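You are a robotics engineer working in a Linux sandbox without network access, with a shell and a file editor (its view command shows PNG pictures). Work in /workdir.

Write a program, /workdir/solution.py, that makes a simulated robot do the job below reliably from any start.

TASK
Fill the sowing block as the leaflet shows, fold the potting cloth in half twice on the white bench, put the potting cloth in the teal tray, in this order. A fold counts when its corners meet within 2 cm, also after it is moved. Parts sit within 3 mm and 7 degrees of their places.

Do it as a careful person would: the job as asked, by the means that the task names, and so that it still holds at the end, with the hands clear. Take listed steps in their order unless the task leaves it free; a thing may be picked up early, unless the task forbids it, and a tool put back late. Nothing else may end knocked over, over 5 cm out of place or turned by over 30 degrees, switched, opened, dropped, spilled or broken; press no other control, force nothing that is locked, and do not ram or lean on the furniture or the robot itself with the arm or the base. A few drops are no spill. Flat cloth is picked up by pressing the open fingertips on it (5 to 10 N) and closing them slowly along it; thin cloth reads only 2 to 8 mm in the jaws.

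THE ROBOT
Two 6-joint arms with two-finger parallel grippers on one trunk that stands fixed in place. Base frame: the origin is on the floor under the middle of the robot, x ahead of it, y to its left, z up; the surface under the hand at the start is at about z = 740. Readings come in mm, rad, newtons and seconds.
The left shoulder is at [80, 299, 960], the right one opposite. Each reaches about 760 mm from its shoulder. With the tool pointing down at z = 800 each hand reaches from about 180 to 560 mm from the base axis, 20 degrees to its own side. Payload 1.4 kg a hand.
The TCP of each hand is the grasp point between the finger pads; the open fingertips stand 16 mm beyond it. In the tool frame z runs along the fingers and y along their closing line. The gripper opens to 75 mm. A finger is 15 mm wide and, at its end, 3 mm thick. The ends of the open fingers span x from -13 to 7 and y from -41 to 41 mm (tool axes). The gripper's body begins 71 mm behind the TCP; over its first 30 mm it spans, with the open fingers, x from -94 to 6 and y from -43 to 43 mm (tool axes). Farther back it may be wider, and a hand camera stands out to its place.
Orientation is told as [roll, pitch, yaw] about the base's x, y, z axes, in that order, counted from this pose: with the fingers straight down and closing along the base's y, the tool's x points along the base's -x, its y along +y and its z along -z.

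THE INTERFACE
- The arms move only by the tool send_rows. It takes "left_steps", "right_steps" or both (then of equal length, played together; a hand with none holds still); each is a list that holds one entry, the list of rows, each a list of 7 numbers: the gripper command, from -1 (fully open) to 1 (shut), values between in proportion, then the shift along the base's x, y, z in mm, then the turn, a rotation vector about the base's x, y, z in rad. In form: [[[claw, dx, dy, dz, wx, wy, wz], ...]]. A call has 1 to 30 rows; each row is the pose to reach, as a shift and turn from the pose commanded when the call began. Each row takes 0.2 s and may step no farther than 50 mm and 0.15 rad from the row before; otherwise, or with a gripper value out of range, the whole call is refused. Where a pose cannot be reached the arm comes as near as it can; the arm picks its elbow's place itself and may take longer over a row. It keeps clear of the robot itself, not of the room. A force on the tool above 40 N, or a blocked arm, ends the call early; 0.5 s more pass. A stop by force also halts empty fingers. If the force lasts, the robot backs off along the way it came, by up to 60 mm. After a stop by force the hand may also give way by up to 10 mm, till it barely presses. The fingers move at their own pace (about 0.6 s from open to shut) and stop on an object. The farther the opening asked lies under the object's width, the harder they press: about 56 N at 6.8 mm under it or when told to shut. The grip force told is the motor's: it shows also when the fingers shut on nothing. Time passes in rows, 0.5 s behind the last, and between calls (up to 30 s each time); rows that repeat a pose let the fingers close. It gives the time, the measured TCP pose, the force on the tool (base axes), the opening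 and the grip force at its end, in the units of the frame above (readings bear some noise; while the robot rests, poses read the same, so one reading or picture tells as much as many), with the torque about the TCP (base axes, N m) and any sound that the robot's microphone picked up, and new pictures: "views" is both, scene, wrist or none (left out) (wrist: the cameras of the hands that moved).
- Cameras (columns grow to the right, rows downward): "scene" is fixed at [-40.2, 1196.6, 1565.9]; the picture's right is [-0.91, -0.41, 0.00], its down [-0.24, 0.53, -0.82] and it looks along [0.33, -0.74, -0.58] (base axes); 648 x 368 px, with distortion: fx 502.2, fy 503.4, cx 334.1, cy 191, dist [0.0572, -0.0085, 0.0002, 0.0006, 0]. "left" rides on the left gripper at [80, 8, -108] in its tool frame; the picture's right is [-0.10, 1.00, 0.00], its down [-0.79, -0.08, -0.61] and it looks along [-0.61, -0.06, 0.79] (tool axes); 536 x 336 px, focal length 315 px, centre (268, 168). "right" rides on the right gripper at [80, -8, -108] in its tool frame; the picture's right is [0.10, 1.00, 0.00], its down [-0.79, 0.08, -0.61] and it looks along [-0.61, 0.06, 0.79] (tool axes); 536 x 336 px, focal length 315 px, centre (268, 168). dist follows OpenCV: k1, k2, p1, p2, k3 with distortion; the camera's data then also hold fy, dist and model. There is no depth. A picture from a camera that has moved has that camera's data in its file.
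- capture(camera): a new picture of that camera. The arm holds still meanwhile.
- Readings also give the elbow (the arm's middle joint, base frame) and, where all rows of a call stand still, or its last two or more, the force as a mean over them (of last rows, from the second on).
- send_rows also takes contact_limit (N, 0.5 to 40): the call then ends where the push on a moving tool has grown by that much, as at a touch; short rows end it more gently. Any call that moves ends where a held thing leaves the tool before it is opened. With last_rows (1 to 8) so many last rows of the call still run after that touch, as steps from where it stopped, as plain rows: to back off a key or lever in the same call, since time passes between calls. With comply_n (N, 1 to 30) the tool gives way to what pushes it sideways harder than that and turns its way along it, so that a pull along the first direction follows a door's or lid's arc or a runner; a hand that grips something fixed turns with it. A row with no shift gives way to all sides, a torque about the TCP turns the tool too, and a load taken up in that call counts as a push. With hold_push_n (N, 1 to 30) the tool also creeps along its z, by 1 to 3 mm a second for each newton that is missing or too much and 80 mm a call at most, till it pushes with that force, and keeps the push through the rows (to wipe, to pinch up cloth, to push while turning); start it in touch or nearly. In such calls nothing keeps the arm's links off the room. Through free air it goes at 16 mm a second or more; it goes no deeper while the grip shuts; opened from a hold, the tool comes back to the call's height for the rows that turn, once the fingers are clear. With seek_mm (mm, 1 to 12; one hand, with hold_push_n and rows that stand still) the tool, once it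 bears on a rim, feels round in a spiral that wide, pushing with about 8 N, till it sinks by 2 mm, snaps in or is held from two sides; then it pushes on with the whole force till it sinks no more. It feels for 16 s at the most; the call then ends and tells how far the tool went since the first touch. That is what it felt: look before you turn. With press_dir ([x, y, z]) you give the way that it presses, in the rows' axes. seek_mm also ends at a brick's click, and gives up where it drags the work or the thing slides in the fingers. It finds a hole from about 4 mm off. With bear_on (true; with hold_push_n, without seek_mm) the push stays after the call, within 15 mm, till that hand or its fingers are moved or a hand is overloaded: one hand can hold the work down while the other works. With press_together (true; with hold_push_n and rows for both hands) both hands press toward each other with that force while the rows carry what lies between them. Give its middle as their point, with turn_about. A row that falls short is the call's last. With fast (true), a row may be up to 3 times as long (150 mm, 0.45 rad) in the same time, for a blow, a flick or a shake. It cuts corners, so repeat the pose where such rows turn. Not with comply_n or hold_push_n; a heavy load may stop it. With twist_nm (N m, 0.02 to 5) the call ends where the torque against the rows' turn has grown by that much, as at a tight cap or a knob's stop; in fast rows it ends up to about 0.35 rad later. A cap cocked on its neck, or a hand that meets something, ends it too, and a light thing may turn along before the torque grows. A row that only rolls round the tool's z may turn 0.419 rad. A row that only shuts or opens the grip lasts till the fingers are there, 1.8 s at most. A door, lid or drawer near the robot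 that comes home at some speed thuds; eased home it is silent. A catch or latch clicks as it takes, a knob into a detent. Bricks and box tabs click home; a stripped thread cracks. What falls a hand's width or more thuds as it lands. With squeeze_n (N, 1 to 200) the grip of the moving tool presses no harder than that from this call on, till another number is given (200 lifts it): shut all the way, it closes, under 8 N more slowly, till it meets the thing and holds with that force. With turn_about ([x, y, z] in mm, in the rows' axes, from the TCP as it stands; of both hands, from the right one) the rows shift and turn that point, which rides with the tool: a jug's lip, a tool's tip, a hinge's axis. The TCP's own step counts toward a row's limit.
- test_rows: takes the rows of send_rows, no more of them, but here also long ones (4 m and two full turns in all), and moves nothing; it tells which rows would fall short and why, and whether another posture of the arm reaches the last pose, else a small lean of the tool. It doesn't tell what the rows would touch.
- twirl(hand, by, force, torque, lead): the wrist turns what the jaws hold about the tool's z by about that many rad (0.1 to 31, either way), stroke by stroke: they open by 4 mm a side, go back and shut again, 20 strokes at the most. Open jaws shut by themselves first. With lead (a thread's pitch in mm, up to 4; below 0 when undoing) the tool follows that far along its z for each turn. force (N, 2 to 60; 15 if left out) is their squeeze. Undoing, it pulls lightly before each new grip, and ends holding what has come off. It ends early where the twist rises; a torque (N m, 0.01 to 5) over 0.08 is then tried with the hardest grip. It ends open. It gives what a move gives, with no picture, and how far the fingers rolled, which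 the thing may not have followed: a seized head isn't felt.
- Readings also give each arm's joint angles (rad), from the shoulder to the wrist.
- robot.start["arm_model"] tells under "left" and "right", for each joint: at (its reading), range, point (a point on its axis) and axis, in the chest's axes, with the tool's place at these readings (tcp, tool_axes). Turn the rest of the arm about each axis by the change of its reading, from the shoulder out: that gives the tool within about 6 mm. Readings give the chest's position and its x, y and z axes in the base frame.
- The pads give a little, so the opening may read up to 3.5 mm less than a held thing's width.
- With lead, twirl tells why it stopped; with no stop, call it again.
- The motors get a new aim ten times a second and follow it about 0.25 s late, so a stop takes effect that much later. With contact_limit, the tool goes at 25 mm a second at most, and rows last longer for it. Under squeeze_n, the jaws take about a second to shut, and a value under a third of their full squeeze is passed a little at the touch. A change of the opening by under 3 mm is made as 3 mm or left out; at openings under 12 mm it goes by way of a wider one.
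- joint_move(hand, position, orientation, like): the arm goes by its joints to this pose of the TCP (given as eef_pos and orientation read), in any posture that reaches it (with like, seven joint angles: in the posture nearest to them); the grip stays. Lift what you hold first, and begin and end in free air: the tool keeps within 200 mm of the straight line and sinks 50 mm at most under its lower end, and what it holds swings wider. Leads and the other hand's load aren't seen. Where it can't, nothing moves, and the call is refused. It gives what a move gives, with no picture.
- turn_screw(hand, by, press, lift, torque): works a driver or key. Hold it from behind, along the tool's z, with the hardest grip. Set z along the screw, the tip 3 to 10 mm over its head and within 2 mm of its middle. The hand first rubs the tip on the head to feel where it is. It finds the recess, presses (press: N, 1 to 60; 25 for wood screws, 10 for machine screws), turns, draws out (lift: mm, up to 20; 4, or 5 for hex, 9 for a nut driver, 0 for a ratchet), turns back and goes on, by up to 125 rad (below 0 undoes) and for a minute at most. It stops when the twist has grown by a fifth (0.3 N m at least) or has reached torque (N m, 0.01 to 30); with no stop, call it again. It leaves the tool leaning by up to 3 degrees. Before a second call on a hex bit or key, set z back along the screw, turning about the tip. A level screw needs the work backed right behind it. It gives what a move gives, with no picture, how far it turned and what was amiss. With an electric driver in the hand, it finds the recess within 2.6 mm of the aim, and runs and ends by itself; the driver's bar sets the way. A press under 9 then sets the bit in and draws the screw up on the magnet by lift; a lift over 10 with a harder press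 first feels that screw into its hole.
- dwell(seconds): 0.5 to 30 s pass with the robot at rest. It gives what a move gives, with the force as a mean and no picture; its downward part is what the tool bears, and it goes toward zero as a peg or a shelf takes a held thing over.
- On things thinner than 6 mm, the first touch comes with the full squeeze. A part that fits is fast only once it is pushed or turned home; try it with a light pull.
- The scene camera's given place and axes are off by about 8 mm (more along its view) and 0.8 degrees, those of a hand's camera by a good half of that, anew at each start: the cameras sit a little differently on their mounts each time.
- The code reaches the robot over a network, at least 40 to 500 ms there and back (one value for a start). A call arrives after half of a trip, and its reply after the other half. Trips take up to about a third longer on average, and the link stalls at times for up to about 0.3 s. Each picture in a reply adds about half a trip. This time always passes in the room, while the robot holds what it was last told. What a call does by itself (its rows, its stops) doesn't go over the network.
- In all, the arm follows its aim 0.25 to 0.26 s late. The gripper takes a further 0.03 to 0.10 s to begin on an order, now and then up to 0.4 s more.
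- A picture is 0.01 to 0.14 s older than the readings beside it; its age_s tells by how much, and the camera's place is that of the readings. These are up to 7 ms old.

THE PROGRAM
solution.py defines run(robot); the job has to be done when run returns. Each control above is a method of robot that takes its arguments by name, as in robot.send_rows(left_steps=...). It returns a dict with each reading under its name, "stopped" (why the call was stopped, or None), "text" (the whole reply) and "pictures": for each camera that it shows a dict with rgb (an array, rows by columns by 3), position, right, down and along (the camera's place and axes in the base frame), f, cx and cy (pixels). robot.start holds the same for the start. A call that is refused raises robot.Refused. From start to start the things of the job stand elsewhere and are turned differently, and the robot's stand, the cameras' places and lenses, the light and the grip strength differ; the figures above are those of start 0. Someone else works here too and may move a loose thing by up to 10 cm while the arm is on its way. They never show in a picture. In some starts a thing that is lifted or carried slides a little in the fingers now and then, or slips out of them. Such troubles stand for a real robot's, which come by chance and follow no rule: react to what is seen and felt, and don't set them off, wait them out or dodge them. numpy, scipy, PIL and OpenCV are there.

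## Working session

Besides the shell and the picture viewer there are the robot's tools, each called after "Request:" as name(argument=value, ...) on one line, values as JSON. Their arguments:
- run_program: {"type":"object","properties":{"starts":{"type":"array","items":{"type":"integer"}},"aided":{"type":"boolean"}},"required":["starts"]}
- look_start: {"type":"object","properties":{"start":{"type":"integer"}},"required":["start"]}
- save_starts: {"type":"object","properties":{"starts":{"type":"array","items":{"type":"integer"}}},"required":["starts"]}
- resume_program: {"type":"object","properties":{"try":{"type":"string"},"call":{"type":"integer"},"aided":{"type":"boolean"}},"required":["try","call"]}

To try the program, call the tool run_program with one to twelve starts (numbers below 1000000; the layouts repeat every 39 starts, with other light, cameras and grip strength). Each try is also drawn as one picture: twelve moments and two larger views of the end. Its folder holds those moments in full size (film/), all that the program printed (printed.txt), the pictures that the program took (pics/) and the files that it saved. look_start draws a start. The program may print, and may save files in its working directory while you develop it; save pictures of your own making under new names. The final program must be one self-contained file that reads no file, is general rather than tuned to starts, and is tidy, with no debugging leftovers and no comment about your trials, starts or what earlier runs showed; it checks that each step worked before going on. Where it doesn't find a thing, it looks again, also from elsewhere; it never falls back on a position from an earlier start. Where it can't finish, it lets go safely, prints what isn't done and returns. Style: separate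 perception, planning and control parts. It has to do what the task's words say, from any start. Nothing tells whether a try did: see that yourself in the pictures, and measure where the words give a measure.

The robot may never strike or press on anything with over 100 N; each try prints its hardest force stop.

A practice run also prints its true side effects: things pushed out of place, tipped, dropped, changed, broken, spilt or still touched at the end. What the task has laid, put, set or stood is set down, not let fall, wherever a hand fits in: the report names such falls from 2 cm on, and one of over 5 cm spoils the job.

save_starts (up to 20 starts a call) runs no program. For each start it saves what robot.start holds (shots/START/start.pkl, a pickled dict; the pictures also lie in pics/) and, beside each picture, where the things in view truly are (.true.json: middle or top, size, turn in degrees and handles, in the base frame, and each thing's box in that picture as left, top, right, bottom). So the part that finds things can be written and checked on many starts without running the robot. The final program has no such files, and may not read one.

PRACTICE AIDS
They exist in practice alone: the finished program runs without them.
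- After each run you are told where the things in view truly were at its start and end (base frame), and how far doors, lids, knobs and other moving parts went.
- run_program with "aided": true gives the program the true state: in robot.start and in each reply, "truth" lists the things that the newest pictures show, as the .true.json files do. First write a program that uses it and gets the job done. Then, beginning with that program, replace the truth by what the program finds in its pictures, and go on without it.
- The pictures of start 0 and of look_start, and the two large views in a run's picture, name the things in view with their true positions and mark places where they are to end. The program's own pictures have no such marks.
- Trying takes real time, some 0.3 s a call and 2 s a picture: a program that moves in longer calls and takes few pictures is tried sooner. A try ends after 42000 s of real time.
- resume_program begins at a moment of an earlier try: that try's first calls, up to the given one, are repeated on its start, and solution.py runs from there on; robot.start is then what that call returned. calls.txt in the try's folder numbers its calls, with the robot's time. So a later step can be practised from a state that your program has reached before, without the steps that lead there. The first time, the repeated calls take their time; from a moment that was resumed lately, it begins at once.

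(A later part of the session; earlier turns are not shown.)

```bash
cd /workdir; wc -l src/*; cat dev/build.sh; cat dev/cw.py; cat dev/devhead.py
```

```text
   153 src/00_head.py
   146 src/10_things.py
    90 src/12_parts.py
   318 src/20_see.py
   111 src/25_seeparts.py
    94 src/28_seecloth.py
   135 src/40_plan.py
   161 src/44_grasps.py
   393 src/46_folds.py
   173 src/60_control.py
    59 src/64_press.py
   197 src/70_survey.py
   172 src/74_fill.py
    84 src/76_watch.py
   176 src/78_fold.py
  2462 total
#!/bin/bash
# build.sh [experiment.py] : dev build with recorder;  build.sh final : tidy build
cd /workdir
if [ "$1" = final ]; then cat src/*.py | grep -v '# DEV$' > solution.py; else
cat src/*.py dev/devhead.py > dev/lib.py
if [ -n "$1" ]; then (cd dev; cat lib.py cals.py "$@") > solution.py; else cat dev/lib.py dev/devrun.py > solution.py; fi; fi
python3 -m py_compile solution.py
FARM={16:(309.1,319.4),55:(306.4,332.4),94:(301.1,256.2),133:(279.7,277.1),172:(293.9,264.8),211:(303.7,253.7),250:(324.6,272.0)}
ints=lambda a:' '.join('%d'%round(v) if v==v else '-' for v in np.ravel(a))
def setup(robot):
    global SHOT
    robot,W=begin(robot); F=Folding(W); T=robot.T; F.robot=robot
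    F.number=next((k for k,v in FARM.items() if np.abs(np.array(robot.start['left_eef_pos'][:2])-v).max()<1.5),W.number)
    W.places={p:pose_of([*T[p.name]['centre'][:2],BENCH]) for p in PARTS if p.name in T}; init=Site.__init__
    def site(s,*a):
        init(s,*a); s.boxes['block']=(s.boxes['block'][0],np.r_[Block.HALF,15]); s.boxes.update({p.name:(P,np.array([16,16,80])) for p,P in W.places.items() if P[1,3]<260})
    Site.__init__=site
    def shot(tag):
        W.body.read(robot.dwell(seconds=.5)); robot.capture(camera='scene'); t=T['potting cloth']; C=np.array(t['own_corners']); n=_CLOCK[0]
        if tag in('pinched','hang','laid','gripped','in','beak','under','over','press','push'):
            for a in W.body.arms: robot.capture(camera=a.side)
        say('SHOT',tag,n,' '.join('%d,%d,%d'%tuple(c-[0,0,740]) for c in C),'top',int(t['top_z']-740),'g',W.left.gap,W.right.gap)
        if tag in('start','slid','fold','tray'):
            c=F.cloth; D=apply(np.linalg.inv(c.frame),C)[:,:2]; kind={Cloth.OPEN:'O',Cloth.STRIP:'S',Cloth.PACKET:'P'}[c.outline]
            d=lambda i,j:np.linalg.norm(C[i]-C[j]); sp=0 if kind=='O' else max(d(0,3),d(1,2)) if kind=='S' else max(d(i,j) for i in range(4) for j in range(4))
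            say('RESULT',kind,tag,round(sp),'at',ints(place_of(c.frame)/[1,1,DEG]),'|',' '.join('%d,%d'%tuple(np.round(p)) for p in D)); say('OFFS',kind,' | '.join(map(ints,c.offsets.reshape(4,5))))
    SHOT=shot; return F
def run(robot):
    F=setup(robot); v=dict(V[F.number]); say('RESULT',v); vary(F,v)
    try: F.run()
    except Exception: say('RESULT FAILED',traceback.format_exc()[-300:]); SHOT('end')
import pickle, time, traceback
_TXT=open('log.txt','w'); _CLOCK=[0,0]; LIMIT=[1300]
def say(*a): print(f'[{_CLOCK[0]} {_CLOCK[1]:.0f}s]',*a,file=_TXT,flush=True)
np.set_printoptions(precision=2,suppress=True,linewidth=200)
class Recorder:
    def __init__(s,robot):
        s.robot=robot; s.start=robot.start; s.Refused=robot.Refused; s.f=open('log.pkl','wb'); pickle.dump(('start',{},robot.start),s.f); s.T={}; s.note(robot.start)
    def note(s,r):
        for t in r.get('truth',[]): s.T.setdefault(t['name'],{}).update(t)
    def __getattr__(s,n):
        def call(**k):
            r=getattr(s.robot,n)(**k); pickle.dump((n,k,r),s.f); s.f.flush(); _CLOCK[0]+=1; _CLOCK[1]=r.get('time_s',_CLOCK[1]); s.note(r); s.last=r
            if _CLOCK[1]>LIMIT[0]: LIMIT[0]=1e9; raise TimeoutError('dev limit')
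            if r.get('stopped') or (n=='send_rows' and 'out of reach' in r['text']): say('STOP',r['stopped'] or [l[:5]+l[l.find('(row'):] for l in r['text'].split(chr(10)) if 'out of reach' in l])
            return r
        return call
def mark(view,tag,outline=None,pose=None,usable=None,pts=()):
    im=(view.edges**2-8).clip(0,255)
    if usable is not None: im[usable<.5]=im[usable<.5]*[1,.75,1]+[20,0,20]
    im=im.clip(0,255).astype(np.uint8)
    if outline is not None: pts=apply(pose,outline(apply(np.linalg.inv(pose),view.camera[:3,3]))[0])
    for u in (view.project(np.array(pts))+.5 if len(pts) else ()):
        if 0<=u[0]<im.shape[1] and 0<=u[1]<im.shape[0]: im[int(u[1]),int(u[0])]=(0,255,255)
    cv2.imwrite(f'm{_CLOCK[0]:04d}_{tag}.jpg',np.ascontiguousarray(im[::-1,::-1,::-1]),[1,92])
SHOT=lambda tag:None
```

```bash
cd /workdir; cat src/46_folds.py
```

```text
# ======================================================================================================
# Planning: work on the cloth
# ======================================================================================================

def border_of(low, high, count=7):
    """Points around a level rectangle."""
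    points = grid_of(np.linspace(low[0], high[0], count), np.linspace(low[1], high[1], count), [0])
    return points[(np.isin(points[:, 0], (low[0], high[0]))) | np.isin(points[:, 1], (low[1], high[1]))]


class Site:
    """The bench's front edge and the things around the cloth: the filled block, the tray and the leaflet behind the block."""

    def __init__(self, edge, block, tray):
        self.edge, self.tray = edge, tray
        foot = [max(block[0, 3] + 80, edge + 415), block[1, 3] - 325, BENCH]
        leaning = pose_of(foot, about(1, 20 * DEG)) @ pose_of([100, 400, 100])
        self.boxes = {"block": (block, np.r_[Block.HALF, 72]), "tray": (tray, np.r_[Tray.OUTER.half, Tray.RIM - BENCH]),
                      "leaflet": (leaning, np.array([100, 400, 200]))}

    def room(self, points, names=None):
        distances = [box_distance(apply(np.linalg.inv(pose), points), half)
                     for name, (pose, half) in self.boxes.items() if names is None or name in names]
        return np.minimum.reduce(distances)

    def strains(self, rig, tools, gap, names=None):
        """How far tool poses go past the comfortable limits of an arm and its surroundings; 2 is too far."""
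        kinematics, joints = rig.kinematics, rig.joints_for(tools, 1)
        miss = np.linalg.norm(rig.tool(joints)[..., :3, 3] - tools[..., :3, 3], axis=-1)
        past = np.maximum(kinematics.LIMITS[:, 0] + [0.05, 0.05, 0.2, 0.05, 0.05, 0.07] - joints, joints - kinematics.LIMITS[:, 1] + 0.06)
        balls = Hand.balls(gap)
        balls = balls[balls[:, 2] < -10][::3]
        centres = apply(tools, balls[:, :3])
        room = np.minimum(self.room(centres, names), centres[..., 2] - BENCH + 6) - balls[:, 3]
        others = np.stack([(miss - 4) / 3, (14 - body_clearance(kinematics, joints, Hand.OPEN)) / 4, (12 - room.min(-1)) / 4], -1)
        return np.maximum(np.concatenate([past / [0.02, 0.02, 0.08, 0.025, 0.02, 0.025], others], -1), 0), joints


def best_values(rate, seeds, steps):
    """Least squares over stacked trials; rate gives strains and dislikes. Returns values and their worst strain."""
    def misses(trials):
        return np.concatenate([part.reshape(len(trials), -1) for part in rate(trials)], 1)

    def slopes(values):
        table = misses(values + np.r_[np.zeros((1, len(steps))), np.diag(steps * 0.02)])
        return (table[1:] - table[0]).T / (steps * 0.02)

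    fits = [least_squares(lambda values: misses(values[None])[0], seed, slopes, x_scale=steps, max_nfev=40, ftol=1e-3) for seed in seeds]
    values = min(fits, key=lambda fit: fit.cost).x
    return values, rate(values[None])[0].max()


def leaving(tool):
    """The way out of the laid cloth: back along the fingers, then up."""
    back = tool @ pose_of([0, 0, -35])
    return np.stack([back, shifted(back, 85 * UP)], -3)


def finger_tools(frames, offsets, lean, tilt, facing):
    """Tool poses that close along the x of level frames, with one fingertip at their origin and the grasp point so far ahead of it.

    lean points the fingers along x, tilt points them along y times facing.
    """
    leaning = frames[..., :3, :3] @ about(1, -lean)
    tips = frames[..., :3, 3] + leaning[..., 0] * np.asarray(offsets)[..., None]
    return Hand.on_tips(tips, leaning @ about(2, facing * np.pi / 2) @ about(1, np.pi - tilt))


def stacked(parts):
    """The parts of a rating side by side, one row for each trial, counting only what is above zero."""
    return np.concatenate([np.maximum(part, 0).reshape(len(part), -1) for part in parts], 1)


class Drape:
    """The first fold: both hands pinch up a ridge across the cloth, lift it till the halves hang, and lay these down trailing.

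    The ridge's frame has y along the ridge and x toward the trailing halves. The values of a plan are the place and
    yaw of that frame at the end and, for both hands, the tilt along the ridge at the pinch and afterwards, and the
    lean toward the trailing cloth when lifted, at touchdown and at the end.
    """

    GAP, FORCE, OFFSETS = 48.0, 12.0, (126, -134)
    # Share of the way to the laying frame, x in it, height, step apart, share of the second tilt and of the three leans.
    STATIONS = np.array([[0, 0, 110, 40, 0, 0, 0, 0], [0, 0, 45, 0, 0, 0, 0, 0], [0, 0, 0, 0, 0, 0, 0, 0], [0, 0, 192, 0, 0.2, 1, 0, 0],
                         [1, 213, 192, 0, 1, 0, 1, 0], [1, 213, 157, 0, 1, 0, 1, 0], [1, 203, 127, 0, 1, 0, 0.9, 0.1],
                         [1, 153, 122, 0, 1, 0, 0.7, 0.3], [1, 20, 22, 0, 1, 0, 0, 1], [1, 0, 8, 0, 1, 0, 0, 1]])

    def __init__(self, site, rigs, cloth):
        self.site, self.rigs, self.ridge = site, rigs, place_of(cloth.frame @ pose_of([-3, 0, 0]))

    def between(self, first, counts):
        """So many stations on each leg from the given station on."""
        legs = zip(self.STATIONS[first:], self.STATIONS[first + 1:], counts)
        return np.concatenate([np.linspace(start, end, count + 1)[1:] for start, end, count in legs])

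    def frames(self, values, stations):
        share = stations[:, 0]
        end = values[..., None, :3] + about(2, values[..., 2])[..., None, :, 0] * (stations[:, 1] / np.maximum(share, 1e-9))[:, None]
        frames = frame_at(self.ridge + (end - self.ridge) * share[:, None], self.ridge[2] + wrap(end[..., 2] - self.ridge[2]) * share)
        return shifted(frames, stations[:, 2:3] * UP)

    def tools(self, values, stations):
        frames, courses = self.frames(values, stations), []
        for hand, offset in enumerate(self.OFFSETS):
            tilts, leans = values[..., 3 + hand:7:2], values[..., 7 + hand::2]
            tilt = tilts[..., :1] + (tilts[..., 1:] - tilts[..., :1]) * stations[:, 4]
            spots = frames @ pose_of(np.outer(offset + np.sign(offset) * stations[:, 3], [0, 1, 0]))
            courses.append(finger_tools(spots, 0.0, leans @ stations[:, 5:8].T, tilt, -np.sign(offset)))
        return courses

    def strains(self, values):
        stations = np.r_[self.STATIONS[:1], self.between(0, (1, 1, 2, 5, 1, 1, 1, 2, 1))]
        parts, balls = [], []
        for rig, tools in zip(self.rigs, self.tools(values, stations)):
            strains, joints = self.site.strains(rig, np.concatenate([tools, leaving(tools[:, -1])], 1), self.GAP)
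            parts.append(strains)
            balls.append(arm_balls(rig.kinematics, joints))
        frames, (length, width) = self.frames(values, stations), Cloth.OPEN.half
        hanging = apply(frames[:, 4:10], grid_of([0], np.linspace(-width, width, 7), [14 - length]))
        swept = apply(frames[:, -1], border_of([-10, -width], [self.STATIONS[4, 1] + 15, width], 9))
        laid = apply(frames[:, -1], border_of([-10, -width], [length - 10, width], 2))
        return stacked([*parts, (18 - room_between(*balls)) / 4, (25 - self.site.room(hanging, ("block", "leaflet"))) / 10,
                        (6 - self.site.room(swept)) / 12, (self.site.edge + 4 - laid[..., 0]) / 8])

    def plan(self):
        """Finds the values nearest to the liked ones that the arms can carry out; gives their worst strain."""
        def rate(values):
            return self.strains(values), np.c_[(values - liked) / leeway, (values[:, 5:7] - values[:, 3:5]) / (3 * DEG)]

        liked = np.r_[max(self.site.edge + 30, 320), -60, np.array([0, 12, 12, 12, 12, 0, 0, 0, 0, 20, 20]) * DEG]
        leeway = np.r_[20, 70, np.array([6, 6, 6, 8, 8, 10, 10, 10, 10, 8, 8]) * DEG]
        self.values, strain = best_values(rate, liked + leeway * np.array([[0], [0.7], [-0.7]]), leeway)
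        return strain

    @property
    def strip(self):
        """The frame of the folded cloth."""
        return frame_at(self.values, self.values[2]) @ pose_of([Cloth.STRIP.half[0] - 12, 0, 0])


@dataclass
class Pinch:
    """How a hand takes the strip's end. Its inner finger stands still on the cloth while the outer one closes on it.

    outer is where that finger starts, counted from the hem, and drop how much lower it runs; inset is counted from
    the strip's side, and slack is how far the hand then gives way toward the other.
    """

    facing: int
    gap: float
    outer: float
    drop: float
    inset: float
    slack: float
    tilt: float

    @property
    def inner(self):
        return self.outer + self.gap


class Flip:
    """The second fold: both hands take the strip's near end, draw it up and lay it over onto the far end.

    The left hand has the open corner. Its outer finger starts on the bench and pushes the lower hem up under the
    upper one, so both layers buckle into the jaws. The right hand pinches the first fold. After the laying the
    outer fingers stroke the pinched end out and press it down.

    The frames of the two ends lie at their open corners, with x away from the robot. The values of a plan are the
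    near frame's place and yaw, the x in it where the end hangs, and for both hands the turn, lean and tilt at the
    pinch, in the hang and at the end.
    """

    PINCHES = (Pinch(-1, 48, -2.8, 1.3, 17, 0, 22 * DEG), Pinch(1, 40, 6, 0, 13, 8, 12 * DEG))
    FORCE, CREEP, OVERSHOOT, OPENING = 15.0, 4.0, 17.0, 30.0
    ABOVE, NEAR, ON, SHUT, RAISED, RISING, HANGING, OVER, DOWN, LAID, OPENED, STROKED, PRESSED, CLEAR = range(14)

    def __init__(self, site, rigs, strip):
        self.site, self.rigs, self.far = site, rigs, None
        border = apply(np.linalg.inv(strip.frame), strip.points)
        self.near = strip.frame @ pose_of([border[4, 0], border[5, 1], 0], about(2, -90 * DEG))
        self.to_strip = np.linalg.inv(self.near) @ strip.frame
        sides = -self.PINCHES[0].inset, border[10, 0] - border[4, 0] + self.PINCHES[1].inset
        self.stations = [self.stations_of(*hand) for hand in zip(self.PINCHES, sides)]

    def stations_of(self, pinch, y):
        """Rows of frame (near, hang, far), the inner fingertip's x, y and z in it, gap, stage and share of the stage's lean."""
        x, gap, inside, length = pinch.inner, pinch.gap, y + pinch.slack, Cloth.STRIP.half[1]
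        crease, radius, stroked = self.OVERSHOOT - length, length - 12 - x, self.OPENING + self.OVERSHOOT - 11
        return np.array([
            [0, x, y - 25 * pinch.facing, 110, gap, 0, 1], [0, x, y, 45, gap, 0, 1], [0, x, y, 2, gap, 0, 1], [0, x + self.CREEP, y, 2, 0, 0, 1],
            [0, x + self.CREEP - 8, inside, 18, 0, 0.15, 1], [0.5, x / 2, inside, 95 - x / 2, 0, 0.6, 1], [1, 0, inside, 170 - x, 0, 1, 1],
            [2, crease + 0.25 * radius, inside, 0.97 * radius, 0, 1.35, 1], [2, crease + 0.8 * radius, inside, 0.58 * radius, 0, 1.7, 1],
            [2, self.OVERSHOOT - x, inside, 8, 0, 2, 1], [2, self.OVERSHOOT - x + 10, inside, 12, self.OPENING, 2, 0.2],
            *([2, stroked, inside, z, self.OPENING, 2, 0.2] for z in (12, 6, 90))])

    def ends(self, values):
        """The near frame and the far one. Till it is seen, the far end is expected where the hanging strip drags it."""
        near = frame_at(values, values[..., 2])
        return near, near @ pose_of((values[..., 3:4] + 221) * [1, 0, 0]) if self.far is None else np.broadcast_to(self.far, near.shape)

    def tools(self, values, hand, stations=None):
        pinch, stations = self.PINCHES[hand], self.stations[hand] if stations is None else stations
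        (near, far), (which, _, _, _, gap, stage, share) = self.ends(values), stations.T
        hang = near[..., None, :, :] @ pose_of((values[..., 3:4] * which)[..., None] * [1, 0, 0])
        frames = np.where(which[:, None, None] < 2, hang, far[..., None, :, :])
        weights = np.maximum(1 - np.abs(stage[:, None] - np.arange(3)), 0)
        turn, lean, tilt = np.moveaxis(weights @ values[..., 4 + 9 * hand:13 + 9 * hand].reshape(values.shape[:-1] + (3, 3)), -1, 0)
        lean = lean * share + weights[:, 0] * np.arctan(pinch.drop / np.maximum(gap, 12))
        return finger_tools(frames @ pose_of(stations[:, 1:4], about(2, turn)), -gap / 2, lean, tilt, pinch.facing)

    def closing(self, hand, gaps):
        """The planned tool poses on the cloth at these gaps."""
        start, end = self.stations[hand][[self.ON, self.SHUT]]
        return self.tools(self.values, hand, end + np.outer(np.asarray(gaps) / self.PINCHES[hand].gap, start - end))

    def strains(self, values):
        tools = [self.tools(values, hand) for hand in (0, 1)]
        parts, joints = zip(*(self.site.strains(rig, course, self.OPENING) for rig, course in zip(self.rigs, tools)))
        arms = room_between(*(arm_balls(rig.kinematics, way) for rig, way in zip(self.rigs, joints)))
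        balls = Hand.balls(20)[:-1]
        hands = room_between(*((apply(course[:, 1:], balls[:, :3]), balls[:, 3]) for course in tools))
        crease = apply(self.ends(values)[1], grid_of([-2 * Cloth.PACKET.half[0]], [0, -2 * Cloth.PACKET.half[1]], [0]))
        return stacked([*parts, (12 - arms) / 4, (14 - hands) / 2, (self.site.edge + 12 - crease[..., 0]) / 8])

    def solve(self, liked, leeway, free, strains):
        """Finds the free values nearest to the liked ones that the arms can carry out; gives their worst strain."""
        def filled(chosen):
            values = np.tile(liked, (len(chosen), 1))
            values[:, free] = chosen
            return values

        def rate(chosen):
            values = filled(chosen)
            return strains(values), np.c_[(values - liked) / leeway, (values[:, [12, 21]] - values[:, [6, 15]]) / (5 * DEG)]

        chosen, strain = best_values(rate, [liked[free]], leeway[free])
        self.values = filled(chosen[None])[0]
        return strain

    def preferences(self, place):
        """The liked values with the near frame at a place, their leeway, and which of them may vary anywhere."""
        angles = [[0, lean * DEG, pinch.tilt] for pinch in self.PINCHES for lean in (0, -5, -30)]
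        leeway = np.r_[25, 60, 10 * DEG, 25, np.tile([3, 3, 6, 10, 15, 6, 6, 6, 6], 2) * DEG]
        return np.r_[place, -45, np.ravel(angles)], leeway, np.setdiff1d(np.arange(3, 22), [5, 14])

    def plan(self):
        """For the strip as it lies."""
        return self.solve(*self.preferences(place_of(self.near)), self.strains)

    def plan_end(self, far):
        """Anew from the hang on, for a far end that has been seen."""
        self.far = far
        return self.solve(self.values, self.preferences(np.zeros(3))[1], np.r_[10:13, 19:22], self.strains)

    def best_place(self):
        """The strip's place and yaw where the flip works best."""
        def strains(values):
            border = apply(self.ends(values)[0] @ self.to_strip, border_of(-Cloth.STRIP.half, Cloth.STRIP.half, 9))
            return stacked([self.strains(values), (15 - self.site.room(border)) / 12, (self.site.edge + 40 - border[..., 0]) / 10])

        liked, leeway, free = self.preferences([360, -20, 0])
        self.solve(liked, leeway, np.r_[:3, free], strains)
        return place_of(self.ends(self.values)[0] @ self.to_strip)

    @property
    def packet(self):
        """The frame of the folded cloth."""
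        return self.ends(self.values)[1] @ pose_of([*-Cloth.PACKET.half, 0])


class Slide:
    """One hand presses its open fingertips on the cloth and takes it along an arc over the bench.

    The spot is chosen so that a plain pull there gives the wanted turn, since a twist makes the layers slip. The
    values of a plan are the cloth's place and yaw at the end, the spot and the hand's yaw in the cloth's frame,
    and the hand's tilt at the start and at the end.
    """

    def __init__(self, site, rig, cloth, low, high):
        self.site, self.rig, self.start, self.half = site, rig, place_of(cloth.frame), cloth.outline.half
        self.low, self.high = np.array(low), np.array(high)

    def frames(self, values, shares):
        turn = wrap(values[..., 2:3] - self.start[2])
        chord = ((values[..., :2] - self.start[:2]) @ [1, 1j])[..., None]
        part = chord * np.exp(0.5j * turn * (shares - 1)) * shares * np.sinc(shares * turn / 2 / np.pi) / np.sinc(turn / 2 / np.pi)
        return frame_at(self.start[:2] + np.stack([part.real, part.imag], -1), self.start[2] + turn * shares)

    def tools(self, values, shares):
        hands = self.frames(values, shares) @ pose_of(values[..., None, 3:6] * [1, 1, 0], about(2, values[..., 5:6]))
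        tilt = values[..., 6:7] + (values[..., 7:8] - values[..., 6:7]) * shares
        return Hand.on_tips(hands[..., :3, 3], hands[..., :3, :3] @ about(1, np.pi - tilt))

    def strains(self, values):
        shares = np.linspace(0, 1, 6)
        tools = self.tools(values, shares)
        arm = self.site.strains(self.rig, np.concatenate([tools, shifted(tools[:, [0, -1]], 110 * UP)], 1), Hand.OPEN)[0]
        tips = values[:, None, 3:5] + about(2, values[:, 5])[:, None, :2, 1] * [[39], [-39]]
        border = apply(self.frames(values, shares), border_of(-self.half, self.half, 9))
        room, ahead = self.site.room(border), border[..., 0] - self.site.edge
        return stacked([arm, (self.low - tips) / 4, (tips - self.high) / 4, (np.minimum(room[:, :1], 10) - room) / 8,
                        (np.minimum(ahead[:, :1], 0) - ahead) / 25])

    def dislikes(self, values):
        """The twist that the fingertips must add to the pull, and how far they are from the cloth's leading side."""
        turn, radius = wrap(values[:, 2] - self.start[2]), 0.54 * np.linalg.norm(self.half)
        way = (values[:, :2] - self.start[:2]) @ [1, 1j] * np.exp(-1j * (self.start[2] + turn / 2)) / np.sinc(turn / 2 / np.pi)
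        effort = np.hypot(np.abs(way), turn * radius) + 5
        pull = np.conj(values[:, 3:5] @ [1, 1j]) * way
        return np.c_[(turn * radius**2 - pull.imag) / effort / 25, (0.8 * self.half.min() * np.abs(way) - pull.real) / effort / 70]

    def plan(self, goal, leeway):
        """The plan that comes nearest to the goal's place and yaw; gives its cost and its worst strain."""
        def rate(values):
            return self.strains(values), np.c_[(values[:, :3] - goal) / leeway, self.dislikes(values), values[:, 6:] / (35 * DEG)]

        turn = wrap(goal[2] - self.start[2])
        facing = heading((goal[:2] + self.start[:2]) / 2 - self.rig.kinematics.base[:2]) - self.start[2] - turn / 2
        seeds = [np.r_[goal, 0, 0, facing + swing, 0.2, 0.2] for swing in (0, -0.8, 0.8)]
        self.values, strain = best_values(rate, seeds, np.r_[leeway, 30, 30, 0.3, 0.2, 0.2])
        return sum((part**2).sum() for part in rate(self.values[None])), strain


def best_slide(site, rigs, cloth, goal, leeway):
    """The better arm's slide toward the goal, with the fingertips on all layers and off the springy folds."""
    half = cloth.outline.half
    low, high = 30 - half, half - 30
    if cloth.outline is not Cloth.OPEN:
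        low[0] += 15
    if cloth.outline is Cloth.PACKET:
        low[1] += 15
    slides = [Slide(site, rig, cloth, low, high) for rig in rigs]
    ratings = [slide.plan(goal, leeway) for slide in slides]
    best = ratings.index(min(ratings))
    return slides[best], ratings[best][1]


class Haul:
    """A hand grips the packet across its last fold, raises that edge and trails the rest over the tray's rim.

    The goal is the packet's frame in the tray. The values of a plan are the hand's tilt along the fold at the grip
    and at the end, and its lean toward the trailing cloth.
    """

    GAP, HIGH = 50.0, 65.0
    LEAN, BITE, SIDE = 40 * DEG, (-6, 20), 0

    def __init__(self, site, rig, packet, goal, facing):
        self.site, self.rig, self.facing = site, rig, facing
        fold = packet.frame @ pose_of([apply(np.linalg.inv(packet.frame), packet.points[12])[0], self.SIDE, 0])
        goal = goal @ pose_of([0, self.SIDE, 0])
        # The frame, x and height of the lower fingertip, the gap, and the share of the second tilt and lean.
        stations = [(fold, self.BITE[0] - 25, 110, self.GAP, 0), (fold, self.BITE[0] - 20, 35, self.GAP, 0), (fold, self.BITE[0], 1, self.GAP, 0),
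                    (fold, self.BITE[1], 1, 0, 0), (fold, 0, self.HIGH, 0, 0.1), (goal, 85, self.HIGH, 0, 0.5), (goal, -25, self.HIGH, 0, 0.9),
                    (goal, -66, 30, 0, 1), (goal, -70, 12, 0, 1)]
        self.frames = np.array([frame @ pose_of([x, 0, z]) for frame, x, z, _, _ in stations])
        self.gaps, self.shares = np.array([station[3:] for station in stations]).T

    def tools(self, values):
        tilt, lean = (values[..., k:k + 1] + (values[..., k + 1:k + 2] - values[..., k:k + 1]) * self.shares for k in (0, 2))
        tools = finger_tools(self.frames, self.gaps / 2, lean, tilt, self.facing)
        return np.concatenate([tools, leaving(tools[..., -1, :, :])], -3)

    def plan(self):
        """Gives the cost and the worst strain of the best plan."""
        def rate(values):
            tools = self.tools(values)
            strains = [self.site.strains(self.rig, tools[:, :3], self.GAP)[0], self.site.strains(self.rig, tools[:, 3:], 20, ("block", "leaflet"))[0]]
            return np.concatenate(strains, 1), np.c_[(values - liked) / leeway, (values[:, 1] - values[:, 0]) / (15 * DEG)]

        liked, leeway = np.array([0, 0, self.LEAN, 28 * DEG]), np.array([25, 25, 3, 10]) * DEG
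        self.values, strain = best_values(rate, [liked, liked + leeway * [1, 1, 0, -1]], leeway)
        return sum((part**2).sum() for part in rate(self.values[None])), strain


def best_haul(site, rig, packet):
    """The best haul into the tray, or None if the packet lies badly for it, and the place and yaw where it lies well."""
    plans = []
    for quarter, facing in itertools.product(range(4), (1, -1)):
        goal = frame_at(site.tray[:2, 3], heading(site.tray[:3, 0]) + quarter * np.pi / 2)
        if goal[1, 0] > 0.5:
            start = apply(goal, [240, 0, 0])
            start[0] = np.clip(start[0], site.edge + 130, 520)
            place = np.r_[start[:2], heading(start - apply(goal, [85, 0, 0]))]
            ready = abs(wrap(heading(packet.frame[:3, 0]) - heading(packet.frame[:3, 3] - apply(goal, [85, 0, 0])))) < 20 * DEG
            ready &= abs(wrap(heading(packet.frame[:3, 0]) - heading(goal[:3, 0]))) < 40 * DEG
            haul = Haul(site, rig, packet if ready else Trace(Cloth.PACKET, frame_at(place, place[2]), packet.offsets), goal, facing)
            cost, strain = haul.plan()
            plans.append((cost + 3 * ~ready + (wrap(place[2] - heading(goal[:3, 0])) / (20 * DEG))**2, haul if ready and strain < 2 else None, place))
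    return min(plans, key=lambda plan: plan[0])[1:]
```

```bash
cd /workdir; cat src/78_fold.py src/76_watch.py src/64_press.py
```

```text
class Folding:
    """Folds the cloth twice and takes it to the tray."""

    HOLDING = 0.7

    def __init__(self, workplace):
        self.workplace, self.body, self.watch = workplace, workplace.body, Watch(workplace)
        self.arms, self.rigs = self.body.arms, [arm.rig for arm in self.body.arms]
        self.cloth = None

    def find(self, outline=None, frame=None):
        """See where the cloth is now; left out, its shape and place are expected as they were."""
        self.cloth = self.watch.find_cloth(outline or self.cloth.outline, self.cloth.frame if frame is None else frame)

    def hover(self, courses, gaps):
        """Bring the hands above the cloth, one after the other, and down to the second pose of their courses.

        Tells whether the cloth is still in its place.
        """
        for arm in self.arms:
            if len(courses) > 1 or arm not in courses:
                self.workplace.park(arm)
        for (arm, course), gap in zip(courses.items(), gaps):
            self.body.travel(arm, arm.rig.joints_for(course[0]), gap)
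        self.body.follow_all({arm: course[1:2] for arm, course in courses.items()}, 20, rest=1)
        if self.watch.unmoved(courses, self.cloth):
            return True
        self.rise(courses)
        return False

    def rise(self, arms):
        self.body.follow_all({arm: [shifted(arm.goal, max(CARRY_HEIGHT + 15 - arm.goal[2, 3], 1) * UP)] for arm in arms}, 15)

    def let_go(self, arms, gap=25.0):
        self.body.play({arm: arm.wanted[None] for arm in arms}, dict.fromkeys(arms, gap), rest=1, touching=True)
        self.body.follow_all({arm: leaving(arm.goal) for arm in arms}, 12)

    def slide(self, goal, leeway):
        """Take the cloth toward a place and yaw, as far as an arm can, and see where it has got to."""
        slide, strain = best_slide(self.watch.site, self.rigs, self.cloth, np.array(goal), np.array(leeway))
        say('slide',self.rigs.index(slide.rig),round(strain,1),np.round(goal/np.array([1,1,DEG])),np.round(slide.values/[1,1,DEG,1,1,DEG,DEG,DEG]))  # DEV
        if strain > 2.5:
            raise Failure("no hand can shift the cloth")
        arm, frame = self.arms[self.rigs.index(slide.rig)], self.cloth.frame
        ends = slide.tools(slide.values, np.array([0.0, 1.0]))
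        tools = slide.tools(slide.values, np.linspace(0, 1, len(poses_between(*ends, 7, 0.06)) + 1))
        if self.hover({arm: shifted(tools[0], np.outer([110, 45], UP))}, [Hand.OPEN]):
            press = Press(self.body, {arm: tools[0]}, 6)
            press.slide(arm, tools)
            press.ease()
            self.rise([arm])
            frame = frame_at(slide.values, slide.values[2])
        self.find(frame=frame)
        SHOT('slid')  # DEV

    def drape(self, drape):
        """Tells whether the hands got to take the cloth."""
        def courses(stations):
            return dict(zip(self.arms, drape.tools(drape.values, stations)))

        if not self.hover(courses(drape.STATIONS[:2]), [drape.GAP] * 2):
            return False
        Press(self.body, {arm: course[0] for arm, course in courses(drape.STATIONS[2:3]).items()}, drape.FORCE).pinch()
        lift = drape.between(2, (12,))
        self.body.follow_all(courses(lift[:1]), 8, touching=True, rest=1)
        if min(arm.gap for arm in self.arms) < self.HOLDING:
            self.let_go(self.arms)
            return False
        self.body.follow_all(courses(np.r_[lift[1:], drape.between(3, (22,))]), 45)
        self.body.follow_all(courses(drape.between(4, (3, 3, 4, 12, 3))), 45)
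        self.let_go(self.arms)
        return True

    def fold_once(self):
        goal = np.array([max(self.watch.edge + 180, 460), -40, 0])
        for attempt in range(7):
            drape = Drape(self.watch.site, self.rigs, self.cloth)
            strain = drape.plan()
            say('drape',round(strain,1),np.round(drape.values/np.r_[1,1,[DEG]*11]).astype(int).tolist())  # DEV
            if strain > 1 + 0.2 * attempt or abs(place_of(self.cloth.frame)[2]) > 13 * DEG:
                self.slide(goal, [15, 100, 8 * DEG])
            elif self.drape(drape):
                self.find(Cloth.STRIP, drape.strip)
                SHOT('fold')  # DEV
                return
            else:
                self.find()
        raise Failure("the hands do not get hold of the open cloth")

    def flip(self, flip):
        """Tells whether the hands got to take the strip."""
        def courses(first, last):
            return {arm: flip.tools(flip.values, hand)[first:last + 1] for hand, arm in enumerate(self.arms)}

        if not self.hover(courses(flip.ABOVE, flip.NEAR), [pinch.gap for pinch in flip.PINCHES]):
            return False
        press = Press(self.body, {arm: course[0] for arm, course in courses(flip.ON, flip.ON).items()}, flip.FORCE)
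        SHOT('press')  # DEV
        press.pinch({arm: partial(flip.closing, hand) for hand, arm in enumerate(self.arms)})
        self.body.follow_all(courses(flip.RAISED, flip.RAISED), 20, touching=True, rest=1)
        SHOT('pinched')  # DEV
        if min(arm.gap for arm in self.arms) < self.HOLDING:
            self.let_go(self.arms)
            return False
        self.body.follow_all(courses(flip.RISING, flip.HANGING), 20, rest=1)
        for station in (flip.OVER, flip.DOWN):
            self.body.follow_all(courses(station, station), 12, rest=1)
            strain = flip.plan_end(self.watch.far_end(flip.ends(flip.values)[1]))
            say('end',round(strain,1),np.round(place_of(flip.far)/[1,1,DEG],1),np.round(flip.values[[10,11,12,19,20,21]]/DEG)); SHOT('in')  # DEV
        self.body.follow_all(courses(flip.DOWN, flip.LAID), 15, rest=1)
        SHOT('laid')  # DEV
        self.body.follow_all(courses(flip.OPENED, flip.OPENED), 6, dict.fromkeys(self.arms, flip.OPENING), touching=True, rest=1)
        self.body.follow_all(courses(flip.STROKED, flip.STROKED), 8, touching=True, rest=1)
        press.joints = {arm: arm.rig.joints_for(course[0]) for arm, course in courses(flip.PRESSED, flip.PRESSED).items()}
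        press.bear(flip.FORCE, rest=2)
        SHOT('under')  # DEV
        press.ease()
        self.body.follow_all(courses(flip.CLEAR, flip.CLEAR), 15)
        return True

    def fold_again(self):
        goal = Flip(self.watch.site, self.rigs, self.cloth).best_place()
        for attempt in range(8):
            flip = Flip(self.watch.site, self.rigs, self.cloth)
            strain = flip.plan() if abs(wrap(place_of(self.cloth.frame)[2] - goal[2])) < 20 * DEG else np.inf
            say('flip',round(strain,1),strain<99 and np.round(flip.values/np.r_[1,1,DEG,1,[DEG]*18]).astype(int).tolist())  # DEV
            if strain > 0.8 + 0.15 * attempt:
                self.slide(goal, [12, 12, 5 * DEG])
            elif self.flip(flip):
                self.find(Cloth.PACKET, flip.packet)
                SHOT('fold')  # DEV
                return
            else:
                self.find()
        raise Failure("the hands do not get hold of the once folded cloth")

    def haul(self, haul):
        """Tells whether the hand got to take the packet."""
        arm, tools = self.workplace.right, haul.tools(haul.values)
        say('haul',haul.facing,np.round(haul.values/DEG))  # DEV
        if not self.hover({arm: tools[:2]}, [haul.GAP]):
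            return False
        self.body.follow(arm, [shifted(tools[2], 5 * UP)], 10, rest=1)
        self.body.settle(arm, shifted(tools[2], 5 * UP), Hand.TIP * UP, 1.5, 2)
        self.body.follow(arm, tools[2:3], 5, touching=True)
        closing = np.array([nudged(tools[2], twist_between(*tools[2:4]) * share) for share in np.linspace(0.1, 1, 10)])
        self.body.play({arm: arm.rig.joints_for(closing)}, {arm: 0.0}, rest=2, touching=True)
        self.body.grip(arm, 0.0)
        SHOT('gripped')  # DEV
        self.body.follow(arm, tools[4:-2], 12)
        SHOT('in')  # DEV
        self.let_go([arm], 30.0)
        return True

    def put_away(self):
        for _ in range(7):
            self.watch.find_tray()
            haul, place = best_haul(self.watch.site, self.workplace.right.rig, self.cloth)
            if haul is None:
                self.slide(place, [40, 40, 6 * DEG])
            elif self.haul(haul):
                self.find(frame=haul.frames[-1] @ pose_of([70, 0, 0]))
                SHOT('tray')  # DEV
                return
            else:
                self.find()
        raise Failure("the cloth does not get into the tray")

    def run(self):
        self.cloth = self.watch.survey()
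        SHOT('start')  # DEV
        self.fold_once()
        self.fold_again()
        self.put_away()


class Watch:
    """Keeps track of the cloth, the tray and the bench's front edge with the right camera."""

    AREA = grid_of(np.arange(190, 760, 30), np.arange(-620, 200, 30), [BENCH])

    def __init__(self, workplace):
        self.workplace, self.body, self.arm = workplace, workplace.body, workplace.right
        self.edge, self.tray = TRUNK_HALF[0], None

    @property
    def site(self):
        return Site(self.edge, self.workplace.block, self.tray.frame @ pose_of((BENCH - Cloth.TOP) * UP))

    def chart(self, views, height=Cloth.TOP + 1):
        block = apply(self.workplace.block, Block.hull())
        return Chart([(view, self.workplace.usable(view) * view.free_of([block, *view.other])) for view in views], height)

    def look_over(self, points, count, taken=()):
        workplace, arm = self.workplace, self.arm
        workplace.park(workplace.left)
        postures = workplace.lookouts[arm].covering(points, 0.0, count, [view.joints for view in taken], steep=1.0)
        return [workplace.look_from(arm, joints) for joints in shortest_tour(arm.joints, postures)]

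    def search(self, name, find, points, views, needed):
        """Look till enough of an outline is seen: around where it was last, or else all over the bench."""
        for _ in range(4):
            views += self.look_over(points, 3, views)
            trace = find(views)
            say('  search',name,trace and (place_of(trace.frame)/[1,1,DEG],trace.seen,round(trace.misfit,1)))  # DEV
            if trace is not None and trace.seen >= needed:
                return trace
            points = self.AREA if trace is None else trace.points
        if trace is None or trace.seen < 0.5:
            raise Failure(f"the {name} was not found")
        return trace

    def find_tray(self, views=()):
        def find(views):
            chart = self.chart(views, Tray.RIM)
            return chart.find(chart.teal, Tray.OUTER, self.edge)

        self.tray = self.search("teal tray", find, self.AREA if self.tray is None else self.tray.points, list(views), 0.7)

    def find_cloth(self, outline, frame):
        """The cloth, which is expected in this shape and near this frame."""
        def find(views):
            chart = self.chart(views)
            self.last=chart  # DEV
            return chart.find(chart.cloth, outline, self.edge, None if outline is Cloth.OPEN else heading(frame[:3, 0]))

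        return self.search("potting cloth", find, apply(frame, outline.points * 1.15), [], 0.85)

    def survey(self):
        """Find the edge and the tray; gives the open cloth."""
        views = self.look_over(self.AREA, 4)
        views += self.look_over(self.AREA[(self.AREA[:, 0] < 380) & (self.AREA[:, 1] > -400)], 2, views)
        self.edge = self.chart(views).front_edge()
        self.find_tray(views)
        chart = self.chart(views)
        cloth = chart.find(chart.cloth, Cloth.OPEN, self.edge)
        return self.find_cloth(Cloth.OPEN, frame_at([450, 0], 0) if cloth is None else cloth.frame)

    def far_end(self, frame):
        """The frame at the open corner of the strip's far end, which is expected near this one, seen past the holding hands."""
        chart = self.chart([self.body.look(arm) for arm in self.body.arms])
        end = chart.fit(chart.cloth, Cloth.END, frame @ pose_of([*-Cloth.END.half, 0]))
        say('  far end',np.round(end.offsets))  # DEV
        if np.isnan(end.offsets[:10].reshape(2, 5)).sum(1).max() > 3:
            return frame
        hem, side = np.nan_to_num(end.offsets[[[3, 4], [5, 6]]]).mean(1)
        return end.frame @ pose_of([*Cloth.END.half + [hem, side], 0])

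    def unmoved(self, arms, cloth):
        """Whether the hovering hands' cameras show the cloth where it was traced. Raised folds hide what is behind them."""
        chart = self.chart([self.body.look(arm) for arm in arms])
        normals = cloth.outline.normals @ cloth.frame[:3, :3].T
        flat = np.arange(20) // 5 < {Cloth.OPEN: 4, Cloth.STRIP: 2, Cloth.PACKET: 1}[cloth.outline]
        inside, outside = cloth.points - 9 * normals, (cloth.points + 12 * normals)[flat]
        wrong = np.r_[chart.at(chart.bare, inside) > 0.5, chart.at(chart.cloth, outside) > 0.8]
        seen = chart.at(chart.seen, np.r_[inside, outside]) > 0.99
        say('  unmoved',np.flatnonzero(wrong&seen),seen.sum())  # DEV
        return (wrong & seen).sum() < max(3, 0.15 * seen.sum())


class Press:
    """Fingertips that bear on cloth with a set force, from tool poses on it."""

    JAMMED = 6.3

    def __init__(self, body, tools, force):
        self.body, self.force = body, force
        above = {arm: shifted(tool, 10 * UP) for arm, tool in tools.items()}
        body.follow_all({arm: [tool] for arm, tool in above.items()}, 18, rest=1)
        for arm, tool in above.items():
            body.settle(arm, tool, Hand.TIP * UP, 1.0, 4)
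        body.follow_all({arm: [tool] for arm, tool in tools.items()}, 6, touching=True)
        self.joints = {arm: arm.wanted for arm in tools}
        self.bear(force, rest=2)

    def bear(self, force, gaps=None, rest=0):
        ways = {arm: np.linspace(arm.wanted, joints + arm.bearing(joints, force), 6)[1:] for arm, joints in self.joints.items()}
        self.body.play(ways, gaps, rest, touching=True)

    def slide(self, arm, tools, gap=None):
        """Take the cloth along through closely spaced tool poses."""
        way = arm.rig.joints_for(tools)
        way += self.joints[arm] - way[0]
        done = self.body.play({arm: way + arm.bearing(way, self.force)}, None if gap is None else {arm: gap}, rest=2, touching=True)
        self.joints[arm] = way[-1] if done else arm.joints
        return done

    def close(self, courses, gaps):
        """Bring the fingers slowly to new gaps; courses give each arm's tool poses for a list of gaps.

        The cloth shifts in the fingers as it buckles, which may end a call; then they go on.
        """
        for _ in range(4):
            count = max(1, int(max(abs(arm.opening - gap) for arm, gap in gaps.items()) / 4))
            ways = {arm: arm.rig.joints_for(courses[arm](np.linspace(arm.opening, gap, count + 1)[1:])) for arm, gap in gaps.items()}
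            done = self.body.play({arm: way + arm.bearing(way, self.force) for arm, way in ways.items()}, gaps, 3, True, squeeze_n=200)
            self.joints.update({arm: arm.rig.joints_for(courses[arm]([gap if done else arm.gap]))[0] for arm, gap in gaps.items()})
            if done:
                break
            self.bear(self.force, {arm: arm.gap for arm in gaps}, rest=1)

    def pinch(self, courses=None):
        """Shut the fingers on the cloth and stop pressing. Jaws that a crosswise piece of it holds apart let go of that and shut again."""
        standing = {arm: lambda gaps, tool=arm.rig.tool(joints): np.tile(tool, (len(gaps), 1, 1)) for arm, joints in self.joints.items()}
        courses = courses or standing
        self.close(courses, dict.fromkeys(courses, 0.0))
        for _ in range(3):
            jammed = [arm for arm in courses if arm.gap > self.JAMMED]
            say('  pinch',[a.gap for a in courses])  # DEV
            if not jammed:
                break
            for gap in (24.0, 0.0):
                self.close(courses, dict.fromkeys(jammed, gap))
        self.ease()

    def ease(self):
        self.bear(0.0)
```

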